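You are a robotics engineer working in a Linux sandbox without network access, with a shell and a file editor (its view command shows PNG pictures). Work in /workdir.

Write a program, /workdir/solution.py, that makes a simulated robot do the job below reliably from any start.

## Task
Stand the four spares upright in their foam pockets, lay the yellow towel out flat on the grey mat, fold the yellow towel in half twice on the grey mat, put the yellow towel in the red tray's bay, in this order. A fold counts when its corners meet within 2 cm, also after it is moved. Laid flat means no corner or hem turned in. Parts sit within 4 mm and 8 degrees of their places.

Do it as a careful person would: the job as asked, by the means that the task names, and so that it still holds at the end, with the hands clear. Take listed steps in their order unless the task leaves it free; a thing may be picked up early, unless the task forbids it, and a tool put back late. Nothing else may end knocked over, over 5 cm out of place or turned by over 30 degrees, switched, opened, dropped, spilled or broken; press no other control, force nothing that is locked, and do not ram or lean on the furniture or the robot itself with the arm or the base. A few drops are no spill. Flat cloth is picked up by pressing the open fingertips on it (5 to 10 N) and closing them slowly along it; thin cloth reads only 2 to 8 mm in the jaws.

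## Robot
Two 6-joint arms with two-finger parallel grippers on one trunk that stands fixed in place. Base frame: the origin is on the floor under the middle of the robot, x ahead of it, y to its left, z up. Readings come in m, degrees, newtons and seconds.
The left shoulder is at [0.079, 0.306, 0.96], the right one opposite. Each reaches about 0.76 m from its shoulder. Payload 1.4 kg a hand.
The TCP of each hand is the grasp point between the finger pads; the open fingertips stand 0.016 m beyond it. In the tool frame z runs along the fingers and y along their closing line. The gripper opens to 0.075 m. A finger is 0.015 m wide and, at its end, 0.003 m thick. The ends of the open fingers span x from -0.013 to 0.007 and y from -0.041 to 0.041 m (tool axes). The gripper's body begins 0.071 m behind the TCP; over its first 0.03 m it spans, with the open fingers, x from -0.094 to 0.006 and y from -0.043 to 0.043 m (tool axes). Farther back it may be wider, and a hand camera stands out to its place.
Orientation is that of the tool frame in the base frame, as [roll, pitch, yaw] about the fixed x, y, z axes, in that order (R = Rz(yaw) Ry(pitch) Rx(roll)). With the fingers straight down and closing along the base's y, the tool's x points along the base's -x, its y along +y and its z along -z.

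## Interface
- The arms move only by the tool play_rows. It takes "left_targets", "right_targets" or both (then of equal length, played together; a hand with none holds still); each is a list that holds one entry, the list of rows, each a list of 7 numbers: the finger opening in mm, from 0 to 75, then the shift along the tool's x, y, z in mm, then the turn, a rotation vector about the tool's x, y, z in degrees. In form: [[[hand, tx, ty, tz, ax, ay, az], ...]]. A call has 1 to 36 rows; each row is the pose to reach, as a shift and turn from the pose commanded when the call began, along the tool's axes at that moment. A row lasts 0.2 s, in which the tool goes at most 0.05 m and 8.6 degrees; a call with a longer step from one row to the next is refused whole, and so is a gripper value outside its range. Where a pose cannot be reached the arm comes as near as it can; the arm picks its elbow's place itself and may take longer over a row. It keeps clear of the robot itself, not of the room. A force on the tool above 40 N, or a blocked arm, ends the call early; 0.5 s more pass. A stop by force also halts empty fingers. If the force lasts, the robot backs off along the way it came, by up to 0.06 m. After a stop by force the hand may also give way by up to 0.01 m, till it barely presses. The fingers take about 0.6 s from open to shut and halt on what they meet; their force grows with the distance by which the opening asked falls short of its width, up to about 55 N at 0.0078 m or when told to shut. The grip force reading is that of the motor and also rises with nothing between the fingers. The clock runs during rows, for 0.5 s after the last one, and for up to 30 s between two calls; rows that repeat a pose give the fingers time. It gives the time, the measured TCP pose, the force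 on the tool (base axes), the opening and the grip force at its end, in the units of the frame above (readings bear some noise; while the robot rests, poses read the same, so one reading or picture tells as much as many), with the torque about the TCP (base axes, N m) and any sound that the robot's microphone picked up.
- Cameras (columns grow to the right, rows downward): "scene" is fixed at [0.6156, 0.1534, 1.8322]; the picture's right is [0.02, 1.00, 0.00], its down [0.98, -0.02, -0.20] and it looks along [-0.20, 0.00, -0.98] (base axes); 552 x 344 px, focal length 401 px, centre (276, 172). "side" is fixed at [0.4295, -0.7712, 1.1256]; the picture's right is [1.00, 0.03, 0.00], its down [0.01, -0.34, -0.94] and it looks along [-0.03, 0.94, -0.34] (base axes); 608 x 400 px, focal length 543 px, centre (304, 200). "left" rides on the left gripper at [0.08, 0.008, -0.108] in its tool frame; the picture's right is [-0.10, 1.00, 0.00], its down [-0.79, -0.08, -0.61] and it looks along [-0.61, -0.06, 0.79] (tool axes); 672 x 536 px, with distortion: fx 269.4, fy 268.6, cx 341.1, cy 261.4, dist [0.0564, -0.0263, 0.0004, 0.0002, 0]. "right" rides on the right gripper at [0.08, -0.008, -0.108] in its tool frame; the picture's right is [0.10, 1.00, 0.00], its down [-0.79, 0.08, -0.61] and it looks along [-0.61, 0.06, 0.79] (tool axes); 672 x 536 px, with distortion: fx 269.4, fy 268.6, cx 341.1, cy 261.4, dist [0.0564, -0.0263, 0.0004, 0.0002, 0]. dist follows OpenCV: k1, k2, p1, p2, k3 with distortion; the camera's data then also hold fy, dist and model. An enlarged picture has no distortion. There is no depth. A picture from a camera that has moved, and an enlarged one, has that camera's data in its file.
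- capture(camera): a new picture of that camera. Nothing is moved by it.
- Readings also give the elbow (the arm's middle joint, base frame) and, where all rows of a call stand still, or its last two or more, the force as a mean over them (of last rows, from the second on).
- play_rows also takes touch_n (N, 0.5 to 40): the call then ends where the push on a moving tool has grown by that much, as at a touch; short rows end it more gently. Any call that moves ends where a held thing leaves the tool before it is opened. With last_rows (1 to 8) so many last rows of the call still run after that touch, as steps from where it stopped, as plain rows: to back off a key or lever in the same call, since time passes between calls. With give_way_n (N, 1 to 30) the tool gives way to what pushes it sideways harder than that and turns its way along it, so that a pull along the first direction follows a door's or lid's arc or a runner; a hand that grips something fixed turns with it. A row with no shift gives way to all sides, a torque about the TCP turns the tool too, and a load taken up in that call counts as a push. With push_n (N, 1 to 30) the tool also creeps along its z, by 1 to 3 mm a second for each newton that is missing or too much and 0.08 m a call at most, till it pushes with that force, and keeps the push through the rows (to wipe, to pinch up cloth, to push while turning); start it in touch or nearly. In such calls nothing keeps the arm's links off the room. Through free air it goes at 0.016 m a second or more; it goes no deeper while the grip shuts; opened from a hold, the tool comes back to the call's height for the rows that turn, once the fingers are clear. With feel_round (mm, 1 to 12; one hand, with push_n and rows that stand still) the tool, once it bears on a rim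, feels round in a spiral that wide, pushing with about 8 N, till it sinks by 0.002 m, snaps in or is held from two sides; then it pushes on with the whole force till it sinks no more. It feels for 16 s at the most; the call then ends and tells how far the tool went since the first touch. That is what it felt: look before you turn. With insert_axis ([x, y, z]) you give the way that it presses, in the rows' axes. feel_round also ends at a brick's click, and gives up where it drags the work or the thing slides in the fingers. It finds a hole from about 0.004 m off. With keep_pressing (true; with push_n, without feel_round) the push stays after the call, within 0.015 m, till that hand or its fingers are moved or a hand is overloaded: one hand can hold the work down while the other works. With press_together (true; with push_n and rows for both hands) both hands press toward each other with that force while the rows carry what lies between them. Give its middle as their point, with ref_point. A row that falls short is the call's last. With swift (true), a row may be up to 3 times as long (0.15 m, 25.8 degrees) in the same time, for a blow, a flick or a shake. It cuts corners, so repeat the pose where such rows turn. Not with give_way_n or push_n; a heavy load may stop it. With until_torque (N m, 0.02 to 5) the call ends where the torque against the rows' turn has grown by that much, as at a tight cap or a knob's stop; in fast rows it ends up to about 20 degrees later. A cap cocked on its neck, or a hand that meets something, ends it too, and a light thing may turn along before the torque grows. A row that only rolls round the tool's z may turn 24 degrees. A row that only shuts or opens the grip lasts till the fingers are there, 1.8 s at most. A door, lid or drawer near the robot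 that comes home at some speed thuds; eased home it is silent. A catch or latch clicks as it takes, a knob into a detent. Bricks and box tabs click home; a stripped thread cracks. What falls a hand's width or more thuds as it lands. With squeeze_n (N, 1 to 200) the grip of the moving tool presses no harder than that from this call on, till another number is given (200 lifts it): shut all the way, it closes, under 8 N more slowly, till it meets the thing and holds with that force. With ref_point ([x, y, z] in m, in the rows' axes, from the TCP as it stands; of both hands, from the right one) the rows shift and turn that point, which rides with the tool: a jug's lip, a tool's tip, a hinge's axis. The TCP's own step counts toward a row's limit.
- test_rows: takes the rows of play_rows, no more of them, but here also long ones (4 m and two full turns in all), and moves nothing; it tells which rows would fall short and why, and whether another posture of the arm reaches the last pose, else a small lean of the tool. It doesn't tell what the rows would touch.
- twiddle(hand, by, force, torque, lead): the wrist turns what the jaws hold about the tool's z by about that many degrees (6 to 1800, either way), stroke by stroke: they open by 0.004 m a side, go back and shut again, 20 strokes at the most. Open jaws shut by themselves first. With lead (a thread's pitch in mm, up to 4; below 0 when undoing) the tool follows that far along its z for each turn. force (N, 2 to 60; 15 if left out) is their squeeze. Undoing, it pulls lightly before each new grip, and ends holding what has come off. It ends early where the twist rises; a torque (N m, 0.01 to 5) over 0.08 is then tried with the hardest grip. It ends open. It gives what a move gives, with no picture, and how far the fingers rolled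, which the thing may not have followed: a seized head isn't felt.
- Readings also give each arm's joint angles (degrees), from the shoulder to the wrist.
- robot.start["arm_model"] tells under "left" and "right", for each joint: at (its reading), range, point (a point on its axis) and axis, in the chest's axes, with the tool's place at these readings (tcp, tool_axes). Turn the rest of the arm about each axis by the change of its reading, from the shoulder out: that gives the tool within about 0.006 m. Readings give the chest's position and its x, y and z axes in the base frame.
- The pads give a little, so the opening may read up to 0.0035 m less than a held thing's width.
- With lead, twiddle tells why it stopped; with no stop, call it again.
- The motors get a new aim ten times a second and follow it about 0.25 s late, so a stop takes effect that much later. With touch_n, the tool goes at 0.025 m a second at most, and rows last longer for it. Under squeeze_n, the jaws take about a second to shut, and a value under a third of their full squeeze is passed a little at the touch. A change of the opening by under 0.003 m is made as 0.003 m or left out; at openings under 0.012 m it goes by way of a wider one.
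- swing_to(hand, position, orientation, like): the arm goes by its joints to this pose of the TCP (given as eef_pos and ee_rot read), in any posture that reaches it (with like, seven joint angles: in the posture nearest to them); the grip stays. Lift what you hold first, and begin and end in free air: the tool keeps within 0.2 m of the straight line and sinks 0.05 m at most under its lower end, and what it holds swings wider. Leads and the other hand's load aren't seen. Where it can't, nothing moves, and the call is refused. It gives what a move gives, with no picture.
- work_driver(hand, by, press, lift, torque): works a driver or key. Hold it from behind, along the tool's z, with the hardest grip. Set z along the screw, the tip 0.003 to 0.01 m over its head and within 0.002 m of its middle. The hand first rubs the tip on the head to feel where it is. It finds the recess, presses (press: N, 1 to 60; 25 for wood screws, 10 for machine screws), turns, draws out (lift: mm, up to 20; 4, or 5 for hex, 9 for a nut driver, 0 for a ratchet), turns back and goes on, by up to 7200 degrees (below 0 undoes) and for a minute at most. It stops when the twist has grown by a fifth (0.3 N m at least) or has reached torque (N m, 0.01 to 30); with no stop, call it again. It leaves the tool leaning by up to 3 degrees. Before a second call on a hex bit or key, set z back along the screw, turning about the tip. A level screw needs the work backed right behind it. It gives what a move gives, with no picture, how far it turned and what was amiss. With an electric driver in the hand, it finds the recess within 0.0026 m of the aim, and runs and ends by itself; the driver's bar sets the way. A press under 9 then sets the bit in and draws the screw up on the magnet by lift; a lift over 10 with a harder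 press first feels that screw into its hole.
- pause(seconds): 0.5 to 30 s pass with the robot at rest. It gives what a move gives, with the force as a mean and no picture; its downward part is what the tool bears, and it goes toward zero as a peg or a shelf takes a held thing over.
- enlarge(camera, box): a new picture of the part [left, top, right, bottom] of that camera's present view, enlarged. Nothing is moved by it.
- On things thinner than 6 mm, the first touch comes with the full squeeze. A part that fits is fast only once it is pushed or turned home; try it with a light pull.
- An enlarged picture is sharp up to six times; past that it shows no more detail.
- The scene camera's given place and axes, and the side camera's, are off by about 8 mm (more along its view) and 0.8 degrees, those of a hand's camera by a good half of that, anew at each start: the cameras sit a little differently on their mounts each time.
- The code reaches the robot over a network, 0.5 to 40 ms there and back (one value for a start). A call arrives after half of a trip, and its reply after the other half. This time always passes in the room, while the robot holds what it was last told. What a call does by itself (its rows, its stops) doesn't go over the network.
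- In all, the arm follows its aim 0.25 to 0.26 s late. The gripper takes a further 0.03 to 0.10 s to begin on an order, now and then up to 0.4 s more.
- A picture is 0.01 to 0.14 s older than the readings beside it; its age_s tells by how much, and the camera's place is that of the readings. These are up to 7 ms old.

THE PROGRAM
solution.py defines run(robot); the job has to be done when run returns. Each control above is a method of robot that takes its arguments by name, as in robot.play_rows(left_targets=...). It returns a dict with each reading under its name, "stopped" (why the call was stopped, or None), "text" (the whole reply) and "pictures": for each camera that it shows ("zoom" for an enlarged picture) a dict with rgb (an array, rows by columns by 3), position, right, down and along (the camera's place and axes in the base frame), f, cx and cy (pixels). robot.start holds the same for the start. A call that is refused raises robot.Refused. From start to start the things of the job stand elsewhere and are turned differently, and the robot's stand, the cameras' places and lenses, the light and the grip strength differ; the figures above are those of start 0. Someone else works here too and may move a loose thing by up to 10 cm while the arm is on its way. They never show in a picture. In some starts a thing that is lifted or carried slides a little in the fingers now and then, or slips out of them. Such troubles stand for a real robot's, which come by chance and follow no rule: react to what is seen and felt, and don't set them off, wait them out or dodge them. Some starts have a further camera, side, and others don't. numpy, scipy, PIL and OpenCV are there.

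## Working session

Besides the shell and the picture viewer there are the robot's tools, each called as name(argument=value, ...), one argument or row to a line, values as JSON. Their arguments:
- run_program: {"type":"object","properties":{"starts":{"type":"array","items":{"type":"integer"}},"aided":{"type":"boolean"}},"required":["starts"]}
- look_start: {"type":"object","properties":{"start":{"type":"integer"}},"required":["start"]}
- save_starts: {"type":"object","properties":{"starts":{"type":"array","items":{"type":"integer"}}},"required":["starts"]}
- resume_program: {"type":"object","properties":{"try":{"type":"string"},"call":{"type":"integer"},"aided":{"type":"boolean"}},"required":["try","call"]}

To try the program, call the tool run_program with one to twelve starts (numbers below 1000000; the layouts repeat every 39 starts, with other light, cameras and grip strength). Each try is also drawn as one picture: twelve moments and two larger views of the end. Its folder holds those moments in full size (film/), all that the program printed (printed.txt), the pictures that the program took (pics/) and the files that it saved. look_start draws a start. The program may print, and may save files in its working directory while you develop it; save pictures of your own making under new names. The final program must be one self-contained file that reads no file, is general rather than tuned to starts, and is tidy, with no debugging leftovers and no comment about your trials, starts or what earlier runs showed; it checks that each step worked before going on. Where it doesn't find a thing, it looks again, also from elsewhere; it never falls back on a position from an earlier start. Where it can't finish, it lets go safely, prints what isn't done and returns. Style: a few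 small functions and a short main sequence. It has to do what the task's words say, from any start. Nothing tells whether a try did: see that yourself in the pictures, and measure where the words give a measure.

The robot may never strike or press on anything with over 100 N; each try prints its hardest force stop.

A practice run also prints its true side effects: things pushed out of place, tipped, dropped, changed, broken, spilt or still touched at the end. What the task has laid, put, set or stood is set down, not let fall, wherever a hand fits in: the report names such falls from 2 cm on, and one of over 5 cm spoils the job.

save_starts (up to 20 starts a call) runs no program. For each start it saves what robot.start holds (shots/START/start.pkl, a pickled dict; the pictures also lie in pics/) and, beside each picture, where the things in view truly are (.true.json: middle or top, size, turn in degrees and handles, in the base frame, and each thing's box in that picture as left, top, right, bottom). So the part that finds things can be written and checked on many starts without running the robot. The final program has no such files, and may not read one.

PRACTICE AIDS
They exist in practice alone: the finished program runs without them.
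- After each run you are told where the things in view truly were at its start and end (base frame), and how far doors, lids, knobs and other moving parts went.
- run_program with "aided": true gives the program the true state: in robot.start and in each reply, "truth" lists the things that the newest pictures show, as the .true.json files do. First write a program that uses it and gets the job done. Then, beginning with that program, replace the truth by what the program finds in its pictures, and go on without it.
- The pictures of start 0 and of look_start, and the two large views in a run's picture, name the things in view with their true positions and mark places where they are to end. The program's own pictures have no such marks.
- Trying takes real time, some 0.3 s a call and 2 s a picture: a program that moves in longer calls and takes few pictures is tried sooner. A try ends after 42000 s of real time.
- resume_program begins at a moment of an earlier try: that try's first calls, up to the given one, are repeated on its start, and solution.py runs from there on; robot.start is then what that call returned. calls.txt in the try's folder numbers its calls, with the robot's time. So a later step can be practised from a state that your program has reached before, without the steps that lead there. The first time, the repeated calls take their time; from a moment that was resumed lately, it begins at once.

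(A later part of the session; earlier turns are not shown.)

```bash
cd /workdir; ls; ls src dev runs; wc -l src/*.py; cat src/k_folds.py
```

```text
dev
mont.py
pics
runs
shots
solution.py
src
start0
v
dev:
__pycache__
aid.py
an1.py
an2.py
an3.py
an4.py
an5.py
crop.py
ctx.sh
fake.py
fl.sh
fl2.py
head.py
kin.py
lg.sh
lib.py
mot.py
old_towel.py
poses.pkl
show.py
src_012
src_013
src_015
src_017
src_018
t1.py
t10.py
t11.py
t12.py
t13.py
t14.py
t15.py
t16.py
t17.py
t18.py
t19.py
t2.py
t20.py
t21.py
t22.py
t23.py
t24.py
t25.py
t26.py
t27.py
t28.py
t29.py
t3.py
t30.py
t31.py
t32.py
t33.py
t34.py
t35.py
t36.py
t37.py
t38.py
t4.py
t5.py
t6.py
t7.py
t8.py
t9.py
top.py
vis0.py
zoomv.py

runs:
003_start0
004_start0
005_start12
005_start19
005_start9
006_start0
006_start1
006_start14
006_start17
006_start2
006_start3
006_start4
006_start5
006_start6
006_start7
006_start8
006_start9
007_start1
007_start12
007_start19
007_start5
007_start9
008_start1
008_start12
008_start19
008_start3
008_start4
008_start9
009_start1
009_start11
009_start12
009_start14
009_start16
009_start19
009_start24
009_start3
009_start4
009_start5
009_start6
009_start9
010_start12
010_start19
010_start5
010_start9
011_start0
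011_start16
011_start17
011_start6
012_start14
012_start16
012_start17
012_start19
012_start2
012_start6
012_start7
012_start9
013_start13
013_start14
013_start16
013_start17
013_start19
013_start2
013_start21
013_start22
013_start3
013_start6
013_start7
013_start9
014_start9
015_start0
015_start1
015_start12
015_start13
015_start14
015_start19
015_start2
015_start21
015_start22
015_start3
015_start5
015_start9
016_start1
016_start12
016_start14
016_start19
016_start2
016_start9
017_start0
017_start1
017_start10
017_start16
017_start19
017_start2
017_start22
017_start3
017_start4
017_start6
017_start7
017_start9
018_start0
018_start1
018_start13
018_start14
018_start16
018_start17
018_start19
018_start2
018_start4
018_start6
018_start7
018_start9

src:
a_base.py
b_sight.py
c_arm.py
d_room.py
e_spare_sight.py
f_spare_plans.py
g_spare_moves.py
h_outline.py
i_cloth.py
j_towel.py
k_folds.py
l_main.py
  127 src/a_base.py
  220 src/b_sight.py
  341 src/c_arm.py
   65 src/d_room.py
  186 src/e_spare_sight.py
  136 src/f_spare_plans.py
  263 src/g_spare_moves.py
   77 src/h_outline.py
  171 src/i_cloth.py
  173 src/j_towel.py
  101 src/k_folds.py
   55 src/l_main.py
 1915 total


# ---------------------------------------------------------------- folding and stowing

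def lay_over(rig, goals, across, layers):
    """Carries the held cloth across in an arch and lets go of it at the goals, which follow the hem beneath.

    The fingers come to point back along the cloth, so that its hem is not bent up."""
    ways, ends, reach, lean = {}, {}, P["reach%d" % layers], P["lean%d" % layers]
    for hand, (b, R, _) in goals.items():
        a = b - max(reach, (b - rig.arm[hand].pose[0]) @ across) * across
        arch = [(a + (b - a) * along + reach * up * Z, leaning(R, -across, lean * min(1, 1.4 * along)))
                for along, up in P["arch%d" % layers]]
        ways[hand] = [pose for pose in arch if (pose[0] - rig.arm[hand].pose[0]) @ across > 0]
    carry(rig, ways, step=0.025)
    glance(rig, "arched")  #dbg
    for hand, (b, R, hem) in goals.items():
        seen = Outline(rig.look(hand), TABLE + layers * LAYER).points
        seen = seen[np.abs(np.cross(seen - b, across)[:, 2]) < 0.04]
        shift = (seen @ across).max(initial=-np.inf) - hem @ across
        note("   beneath", hand, round(shift * 1000, 1))  #dbg
        ends[hand] = b + (shift if abs(shift) < 0.025 else 0) * across + P["end%d" % layers] * Z, leaning(R, -across, lean)
    carry(rig, ends, step=0.01)
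    rig.settle(ends, 0.004, 1)
    if LOOKS: [rig.look(hand) for hand in ends]; glance(rig, "placed"); note("   lean", [np.degrees(np.arcsin(-rig.arm[h].pose[1][:, 2] @ across)).round() for h in ends])  #dbg
    let_go(rig, {hand: across for hand in ends})
    glance(rig, "let go")  #dbg


def fold_away(rig, outline):
    """Lifts the near long side, draws the towel toward the robot, and lays that side on the far one."""
    ahead, left, _ = outline.box().axes.T
    near = {hand: outline.tip(SIDE[hand] * left - ahead) for hand in HANDS}
    pinches = [Pinch(rig, hand, outline.nearest(near[hand] - INSET * SIDE[hand] * left), ahead, SIDE[hand] * left,
                     tab=P["tab1"], steady=True) for hand in HANDS]
    take(rig, *pinches)
    span = norm(rig.arm["left"].pose[0] - rig.arm["right"].pose[0])
    drawn = np.array([max(0.24, rig.bench.mat.corners()[:, 0].min() - 0.045), work_centre(rig)[1], TABLE + 0.14])
    turns = {pinch.hand: hand_down(X * np.sign(pinch.closing[0])) for pinch in pinches}
    carry(rig, {hand: [(drawn + [out, SIDE[hand] * span / 2, 0], turns[hand]) for out in (0.07, 0)] for hand in HANDS},
          step=0.025)
    outline, goals = Outline(rig.overview(work_centre(rig) - 0.08 * X, 0.24)), {}
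    glance(rig, "drawn")  #dbg
    ends = {hand: outline.tip(SIDE[hand] * Y + 1.5 * X) for hand in HANDS}
    if abs(norm(ends["left"] - ends["right"]) - TOWEL_SIZE[1] - 0.006) > 0.02:
        raise Trouble("the towel's far corners are not in view")
    left = unit(ends["left"] - ends["right"])
    ahead, middle = np.cross(left, Z), at_height((ends["left"] + ends["right"]) / 2, TABLE)
    for hand in HANDS:
        goal = middle + SIDE[hand] * (span / 2 + 0.002) * left - P["short1"] * ahead
        goals[hand] = goal, turn(Z * bearing(ahead)) @ turns[hand], ends[hand]
        note("FOLD", hand, "start", rel(rig, near[hand]), "end", rel(rig, ends[hand]), "b", rel(rig, goal), "w", rig.arm[hand].width)  #dbg
    lay_over(rig, goals, ahead, 1)


def fold_across(rig, outline):
    """Folds the right end of the strip onto the left one."""
    ahead, left, _ = outline.box().axes.T
    start, end = outline.tip(ahead - left), outline.tip(ahead + left)
    pinch = Pinch(rig, "left", outline.nearest(start - P["inset2"] * ahead), left, layers=2, tab=P["tab2"], steady=True)
    take(rig, pinch)
    hem = outline.nearest(end - P["inset2"] * ahead)
    goal = at_height(hem, TABLE) - P["short2"] * left + P["aside2"] * ahead
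    note("FOLD left start", rel(rig, start), "end", rel(rig, end), "b", rel(rig, goal), "w", rig.arm["left"].width)  #dbg
    lay_over(rig, {"left": (goal, hand_down(pinch.closing), hem)}, left, 2)


def smooth_corner(rig, hand, outline, outward):
    """Strokes the folded towel's loose corners outward with the closed fingers, and presses them flat."""
    arm, corner = rig.arm[hand], outline.tip(outward)
    floor = at_height(corner, rig.terrain.at(corner - 0.02 * outward))
    R = max((hand_down(sign * outward) for sign in (1, -1)), key=lambda R: R[:, 0] @ (arm.base - corner))
    way = [(floor - back * outward + up * Z, R) for back, up in ((0.06, 0.05), (0.055, 0.024), (P["pat"], 0.016))]
    arm.opening = 0.0
    rig.travel({hand: way[0]})
    rig.move({hand: way[1:]}, step=0.01)
    low = arm.true.solve((floor - P["pat"] * outward + 0.008 * Z, R), arm.q, arm.true.safe)
    rig.play({hand: [low] * P["hold"]}, forces={hand: -P["patn"] * Z})
    glance(rig, "pressed")  #dbg
    rig.lift([hand], 0.05, step=0.02)
    arm.opening = 0.03


def stow(rig, outline, bay=None):
    """Takes the folded towel by its spine, and lays it in the bay with its loose hems at the far end."""
    box, bay = outline.box(), bay or rig.bench.bay
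    inward, length = box.axes[:, 1], box.size[1] - 0.6 * P["tab3"]
    hem = outline.nearest(box.point(P["at3"], -box.size[1] / 2))
    pinch = Pinch(rig, "right", hem, inward, -X, 4, P["tab3"], steady=True, scoop=P["scoop"])
    take(rig, pinch)
    note("STOW w", rig.arm["right"].width, {k: v for k, v in P.items() if k.endswith("3")})  #dbg
    held, R = pinch.hem + 0.6 * pinch.tab * inward, leaning(hand_down(pinch.closing), inward, P["lean3"])
    lifting = ((0.3, 0.5), (0.6, 0.9), (0.7, 1.25))
    carry(rig, {"right": [(held + length * (ahead * inward + up * Z), R) for ahead, up in lifting]}, step=0.025)
    along = bay.axes[:, 0]
    R, goal = aligned(inward, along) @ R, bay.point(P["goal3"] - length / 2, -P["at3"])
    carry(rig, {"right": (goal + length * (P["laying"][0][0] * along + 1.3 * Z), R)}, step=0.025)
    if LOOKS: rig.look("right"); glance(rig, "hanging")  #dbg
    carry(rig, {"right": [(goal + length * (ahead * along + up * Z), R) for ahead, up in P["laying"]]}, step=0.02)
    if LOOKS: rig.look("right"); glance(rig, "placed")  #dbg
    let_go(rig, {"right": -0.3 * along})
```

```bash
cd /workdir; cat src/i_cloth.py; cat src/l_main.py; cat dev/aid.py; cat dev/head.py
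```

```text
# ---------------------------------------------------------------- taking cloth

INSET = 0.014  # how far from a corner its hem is pinched


def leaning(R, toward, lean):
    """A hand that is turned so that its fingers point this much more toward a level direction."""
    return turn(np.cross(toward, Z) * lean) @ R


class Pinch:
    """A way to take a hem: one finger on the mat outside it, the other pressing on the cloth, tab beyond it.

    The hand's camera is to point to the side of camera if it can. In a steady pinch the hand follows the
    closing, so that the pressing finger keeps its place and shifts no layer of the cloth; with scoop it also
    leans over by up to that much, so that the other finger stays on the mat and gets under all the layers."""

    def __init__(self, rig, hand, hem, inward, camera=None, layers=1, tab=0.024, steady=False, scoop=0.0, cost=0.0):
        arm, gap = rig.arm[hand], P["gap"] if steady else 0.011
        self.hand, self.tab, self.steady, self.scoop, self.cost = hand, tab, steady, scoop, np.inf
        self.inward, self.thickness = unit(at_height(inward, 0)), layers * LAYER + P["loose"] * (layers > 1)
        self.hem = at_height(hem, rig.terrain.at(hem + 0.01 * self.inward))
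        camera, ways = arm.base - self.hem if camera is None else camera, []
        for closing in (self.inward, -self.inward):
            wrong_side = hand_down(closing)[:, 0] @ camera < 0
            for pitch, lean in itertools.product(np.arange(-5, 6) * 0.14, (0, 0.1, 0.2, -0.1)):
                price = cost + abs(pitch) + (lean if scoop and lean > 0 else 3 * abs(lean)) + wrong_side
                ways.append((price, closing, pitch, lean + np.arctan2(self.thickness, tab + gap)))
        for price, self.closing, self.pitch, self.lean in sorted(ways, key=first):
            self.opening = (tab + gap) / np.cos(self.lean)
            pose = self.pose()
            room = rig.terrain.gaps(placed(pose, hand_points(round(self.opening, 3))), 0.002).min()
            if room > -0.006 and arm.reaches(pose) and arm.reaches((pose[0] + 0.02 * (self.inward + Z), pose[1]), 0.06):
                self.cost = price
                break

    def pose(self, width=1.0):
        """The hand's pose when the fingers have closed to this width."""
        width = np.clip(width, 0.006, self.opening) if self.steady else self.opening
        lean = np.clip(np.arcsin(min(1, self.thickness / width)), self.lean, max(self.lean, self.scoop))
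        up = max(np.sin(lean) * width / 2, self.thickness - np.sin(lean) * width / 2) + abs(np.sin(self.pitch)) * 0.008
        return (self.hem + self.inward * (self.tab - np.cos(lean) * width / 2) + up * Z,
                leaning(hand_down(self.closing, self.pitch), self.inward, lean))

    def check(self, view):
        """Makes sure by the hand's view that the towel is still there; a steady pinch takes its hem from it."""
        steps = np.arange(-0.025, 0.025, 0.0005)
        yellow = view.classes_at(view.project(self.hem + LAYER * Z + np.outer(steps, self.inward))) == YELLOW
        note("   hem", round(steps[yellow.argmax()] * 1000, 1), yellow.mean().round(2))  #dbg
        if not yellow.any() or self.steady and yellow.all():
            raise Trouble("the towel is not where it was seen")
        if self.steady and abs(steps[yellow.argmax()]) < 0.012:
            self.hem = self.hem + steps[yellow.argmax()] * self.inward


def hem_pinch(rig, hand, corner, edge, **options):
    """The pinch of one of a corner's edges, close to the corner."""
    inward = corner.inward - edge * (corner.inward @ edge)
    return Pinch(rig, hand, corner.point + INSET * edge, inward, **options)


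def corner_pinch(rig, hand, corner):
    """The easiest way for this hand to take the corner."""
    ways = [Pinch(rig, hand, corner.point, corner.inward, tab=0.03)]
    if ways[0].cost > 0.3:
        ways += [hem_pinch(rig, hand, corner, edge, cost=0.15) for edge in corner.edges]
    return min(ways, key=lambda pinch: pinch.cost)


def holds_cloth(arm):
    return arm.opening == 0 and arm.width > 0.0009


def check_hold(rig, hands):
    if not all(holds_cloth(rig.arm[hand]) for hand in hands):
        raise Trouble("the towel is not in the fingers")


def close_on_cloth(rig, pinches):
    """Presses the open fingers down and closes them slowly."""
    steps = int((max(pinch.opening for pinch in pinches) - 0.014) / 0.004) + 1
    press = np.r_[0.5, 0.85, np.linspace(0.9, 1.1, steps + 4)][:, None] * -P["press"] * Z
    paths, openings = {}, {}
    for pinch in pinches:
        arm = rig.arm[pinch.hand]
        lower = min(0, (arm.pose[0] - pinch.pose()[0])[2]) - 0.0015
        widths = np.r_[[pinch.opening] * 2, np.linspace(pinch.opening, 0.014, steps + 1), 0, 0, 0]
        paths[pinch.hand] = [arm.true.solve(raised(pinch.pose(w), lower), arm.q, arm.true.safe) for w in widths]
        openings[pinch.hand] = widths
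    rig.play(paths, openings, {hand: press for hand in paths})
    rig.grip(list(paths), 0.0, squeeze_n=200)


def take(rig, *pinches):
    """Carries out pinches and lifts the cloth a little."""
    if any(pinch.cost == np.inf for pinch in pinches):
        raise Trouble("the towel's hem cannot be reached")

    def above(height):
        return {pinch.hand: raised(pinch.pose(), height) for pinch in pinches}

    for pinch in pinches:
        rig.arm[pinch.hand].opening = pinch.opening
        note("pinch", pinch.hand, rel(rig, pinch.hem), pinch.inward, round(pinch.cost, 2), pinch.steady, pinch.tab, "pitch", round(np.degrees(pinch.pitch)), "lean", round(np.degrees(pinch.lean)))  #dbg
    rig.travel(above(0.06), squeeze_n=200)
    for pinch in pinches:
        pinch.check(rig.look(pinch.hand))
    rig.move(above(0.025), step=0.025)
    rig.settle(above(0.025), 0.004, 1)
    if any(norm(rig.arm[hand].pose[0] - goal[0]) > 0.02 for hand, goal in above(0.025).items()):
        raise Trouble("the hand did not get to the towel's hem")
    rig.move(above(0.0), step=0.007)
    if LOOKS and pinches[0].steady: [rig.look(p.hand) for p in pinches]  #dbg
    close_on_cloth(rig, pinches)
    if LOOKS and pinches[0].steady: [rig.look(p.hand) for p in pinches]; glance(rig, "closed")  #dbg
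    rig.move({p.hand: (rig.arm[p.hand].pose[0] + 0.03 * Z + 0.012 * p.inward, p.pose(0)[1]) for p in pinches}, 0.015)
    if not all(holds_cloth(rig.arm[pinch.hand]) for pinch in pinches):
        rig.move(above(0.012), step=0.015)
        let_go(rig, {pinch.hand: -pinch.inward for pinch in pinches})
        raise Trouble("the pinch missed the towel")


def carry(rig, ways, step=0.03):
    if rig.move(ways, step):
        check_hold(rig, ways)
        raise Trouble("a move with the towel was stopped")
    check_hold(rig, ways)


def let_go(rig, outward):
    """Opens the hands a little and takes them up and outward, so that the ends that they held lie down."""
    rig.grip(list(outward), max(rig.arm[hand].width for hand in outward) + 0.013)
    ways = {}
    for hand, direction in outward.items():
        p, R = rig.arm[hand].pose[0], rig.arm[hand].aim[1]
        back = unit(Z + max(0.0, direction @ R[:, 2] / R[2, 2]) * direction)
        ways[hand] = [(p + out * direction + up * back, R) for out, up in ((0.008, 0.014), (0.02, 0.035), (0.02, 0.06))]
    rig.move(ways, step=0.015)


def put_down(rig):
    """Lowers whatever part of the towel is still held onto the middle of the mat, and lets go."""
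    holding = [hand for hand in HANDS if holds_cloth(rig.arm[hand])]
    for hand in holding[:1]:
        rig.grip([OTHER[hand]], 0.03)
        rig.park([OTHER[hand]])
        (p, R), middle = rig.arm[hand].pose, work_centre(rig) - 0.03 * X
        rig.move({hand: [(at_height(p, max(p[2], TABLE + 0.3)), R), (middle - 0.08 * SIDE[hand] * Y + 0.42 * Z, R),
                         (middle + 0.12 * SIDE[hand] * Y + 0.025 * Z, R)]})
        let_go(rig, {hand: SIDE[hand] * Y})


def work_centre(rig):
    """Where the towel is to lie: on the mat, between the tray and the board, as near the robot as there is room."""
    bench = rig.bench
    near = max(0.30, bench.mat.corners()[:, 0].min() + 0.02)
    right, left = bench.tray.corners()[:, 1].max(), bench.board.corners()[:, 1].min()
    y = max((right + left) / 2, min(right + 0.045 + TOWEL_SIZE[1] / 2, left - 0.012 - TOWEL_SIZE[1] / 2))
    return np.array([near + TOWEL_SIZE[0] / 2, y, TABLE])


def see_towel(rig, free=HANDS):
    """Parks the free hands and finds the towel's outline, in a view that holds all of it."""
    rig.park(free)
    outline = Outline(rig.overview(work_centre(rig) - 0.03 * X, 0.27))
    if not outline.view.holds(outline.view.project(outline.points), 3).all():
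        outline = Outline(rig.overview(Outline(rig.overview(work_centre(rig), 0.5)).box().centre, 0.27))
    report(rig, outline)  #dbg
    return outline


# ---------------------------------------------------------------- the job

STRIP, BUNDLE = (0.141, 0.381), (0.144, 0.194)


def is_folded(outline, size):
    """Whether the towel shows as a full rectangle of this size; a layer that lies askew makes it larger."""
    box = outline.box()
    excess = np.sort(box.size) - size
    note("folded?", (excess * 1000).round(1), round(outline.area / np.prod(box.size), 3))  #dbg
    return excess.min() > -P["under"] and excess.max() < P["excess"] and outline.area > P["fill"] * np.prod(box.size)


def next_step(rig, outline, last):
    """The step that the towel needs as it lies after the last one, or None if it is done."""
    if last is stow and is_folded(outline, BUNDLE) and rig.bench.bay.outside(outline.points).max() < 0.004:
        return None
    if rig.bench.mat.outside(outline.points).max() < 0.003:
        if last in (fold_across, stow) and is_folded(outline, BUNDLE):
            return stow
        if last in (fold_away, fold_across) and is_folded(outline, STRIP):
            return fold_across
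        if lies_flat(rig, outline):
            return fold_away
    return spread_towel


def map_for_cloth(rig):
    wide = rig.overview(rig.bench.mat.centre, 0.5)
    rig.bench.follow(wide)
    rig.terrain = Terrain(rig.bench, rig.spares).including(rig.spares)
    rig.terrain.heap_up(wide, NAVY, 0.14)


def put_towel_away(rig):
    """Spreads, folds and stows the towel, and starts over where a look shows that a step has failed."""
    steps = [None]
    for _ in range(30):
        try:
            outline = see_towel(rig)
            map_for_cloth(rig)
            step = next_step(rig, outline, steps[-1])
            if step is None:
                return True
            if rig.t > LIMIT or step.__name__ == P.get("until"): return outline  #dbg
            steps.append(spread_towel if steps[-3:] == [step] * 3 else step)
            note("STEP", steps[-1].__name__, rig.t)  #dbg
            steps[-1](rig, outline)
        except Trouble as trouble:
            print("Trying again:", trouble)
            note("TROUBLE", rig.t, trouble)  #dbg
            put_down(rig)
    return False
LOOKS=True
def which(robot):
    import glob,json
    f=robot.start['pictures']['scene']['position']
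    for d in glob.glob('/workdir/shots/*/pics/000_scene.json'):
        if np.allclose(json.load(open(d))['position'],f,atol=1e-4): return int(d.split('/')[3])
def to_bench(rig,P):
    M=np.array(rig.truth['grey mat']['top']); return rig.bench.mat.centre+(np.array(P)-M)@rig.bench.mat.axes.T
def report(rig,o):
    b=o.box(); s=f"box {(b.size*1000).round()} at {((b.centre-rig.bench.mat.centre)[:2]*1000).round()} yaw {np.degrees(b.yaw):.1f} area {o.area/np.prod(TOWEL_SIZE):.3f}"
    t=getattr(rig,'truth',{}).get('yellow towel')
    if t:
        C=to_bench(rig,t['own_corners']); s+=f" TRUE {np.round((C-rig.bench.mat.centre)*1000).astype(int).tolist()} open {t['lies_open']} d01,12,23,30,02,13={[round(1000*norm((C[i]-C[j])[:2])) for i,j in ((0,1),(1,2),(2,3),(3,0),(0,2),(1,3))]}"
    note('TOWEL',rig.kept,rig.t,s)
def rel(rig,p): return np.round((p-rig.bench.mat.centre)*1000).astype(int).tolist()
def glance(rig,tag):
    rig.call('enlarge',camera='scene',box=[0,0,*rig.scene['rgb'].shape[1::-1]])
    t=getattr(rig,'truth',{}).get('yellow towel')
    if t: note('GLANCE',tag,rig.t,rel(rig,to_bench(rig,t['own_corners'])),{h:(rel(rig,a.pose[0]),a.width) for h,a in rig.arm.items() if a.opening==0})
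def true_part(rig,name):
    t=rig.truth[name]; return to_bench(rig,t['centre']),t
LIMIT=600; TRIALS=4; MIN_TRIALS=1; RNG=np.random.default_rng(); P=dict(gap=.005,press=7.0,loose=.001,tab1=.018,short1=.012,reach1=.235,arch1=((.2,.5),(.5,.48),(.78,.3),(.93,.15)),lean1=.5,end1=.011,
  inset2=.05,tab2=.024,short2=.016,aside2=0.0,reach2=.33,arch2=((.2,.3),(.5,.5),(.75,.38),(.93,.14)),lean2=.7,end2=.017,
  at3=0.0,tab3=.036,scoop=.7,lean3=.2,goal3=.015,laying=((.98,1.08),(.85,.95),(.5,.66),(.12,.28),(0,.1)),pat=.016,patn=5.0,hold=6,under=.012,excess=.022,fill=.86)
TN={'crimp box':'crimp box','flux jar':'flux jar','solder reel':'small solder reel','capacitor':'white run capacitor'}
def tell(rig,tag,spare=None):
    for s in [spare] if spare else rig.spares:
        t=getattr(rig,'truth',{}).get(TN[s.name]); line=f"{tag} {s.name} t={rig.t} "
        if s.pose: line+=f"at {s.pose[0].round(3)} tilt {np.degrees(tilt(s.pose[1][:,2])):.1f} seat {((s.pose[0]-s.seat(rig.bench.foam.pose)[0])*1000).round(1)} {s.seated}"
        else: line+='NOT FOUND'
        if t and 'grey mat' in rig.truth:
            c=to_bench(rig,t['centre']); line+=f" | true tilt {t['tilt']} foot {t['foot_top_z'][0]}"
            line+=f" err {((s.pose[0]+s.pose[1][:,2]*(.003 if s.name=='capacitor' else 0)-c)*1000).round(1)}" if s.pose else f" at {c}"
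        note('SPARE',line)
def trial_report(move,foam,toe,way,before,n):
    s,a=move.spare,move.arm; off,R=compose(inverse(s.seat(foam)),s.pose); w=move.target[1]@unit(toe); t=getattr(move.rig,'truth',{}).get(TN[s.name],{})
    note('TRIAL',s.name.split()[-1],'ok' if s.is_sunk(foam) else 'BAD',f"true {t.get('foot_top_z',[0])[0]} {t.get('tilt')} sq {s.squeeze} dirtool {np.degrees(bearing(a.pose[1].T@w)):.0f} dirout {np.degrees((bearing(w)-bearing(a.pose[0]-a.base)+np.pi)%(2*np.pi)-np.pi):.0f} n {n} dz {1000*(a.pose[0]-way[-1][0])[2]:.1f} off {(off*1000).round(1)} tilt {np.degrees(tilt(R[:,2])):.1f} yaw {np.degrees(np.arcsin(R[0,1])):.1f} slip {np.degrees(norm(angle_of(before[1].T@move.grasp[1])[:2])):.1f}")
def revive(robot,run,n):
    """A rig for a resumed try, from the n-th kept view of that run."""
    k=pickle.load(open(glob.glob(f'/workdir/runs/{run}/v{n:03d}_*.pkl')[0],'rb')); now=robot.start; r=copy.copy(robot)
    class R:
        start=pickle.load(open(f"/workdir/shots/{run.split('start')[1]}/start.pkl",'rb'))
        def __getattr__(s,name): return getattr(robot,name)
    rig=Rig(R()); B=rig.bench=Bench.__new__(Bench); B.eye=k['bench']['eye']; rig.kept=n; rig.truth=k['truth']; rig.t=k['t']
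    for name in ('mat','tray','board'): setattr(B,name,Rect(*k['bench'][name]))
    v=View(rig.scene,B.eye); B.grey=v.find_grey(B.mat.centre,0.42)
    for h,a in rig.arm.items():
        a.error=k['arms'][h]['error']; a.true=Chain(a.start,h,a.error[:12]); a.doubt=spread([.005]*6,[.002]*3,[.002]*3,[.0005]*3,[.002]*3)
    rig.call('pause',seconds=0.5)
    for h,a in rig.arm.items():
        p,Rm=a.command=raised(a.reading,0.005); a.opening=a.width
        rig.call('swing_to',hand=h,position=(p-FINGERTIP*Rm[:,2]).tolist(),like=a.angles,orientation=Rotation.from_matrix(Rm).as_euler('xyz',degrees=True).tolist()); a.aim=a.pose; a.q_seen=a.q
    rig.terrain=Terrain(B,rig.spares); return rig
import glob, traceback
for _f in sorted(glob.glob('/workdir/src/[a-z]_*.py'))+['/workdir/dev/aid.py']: exec(compile(open(_f).read(),_f,'exec'))
```

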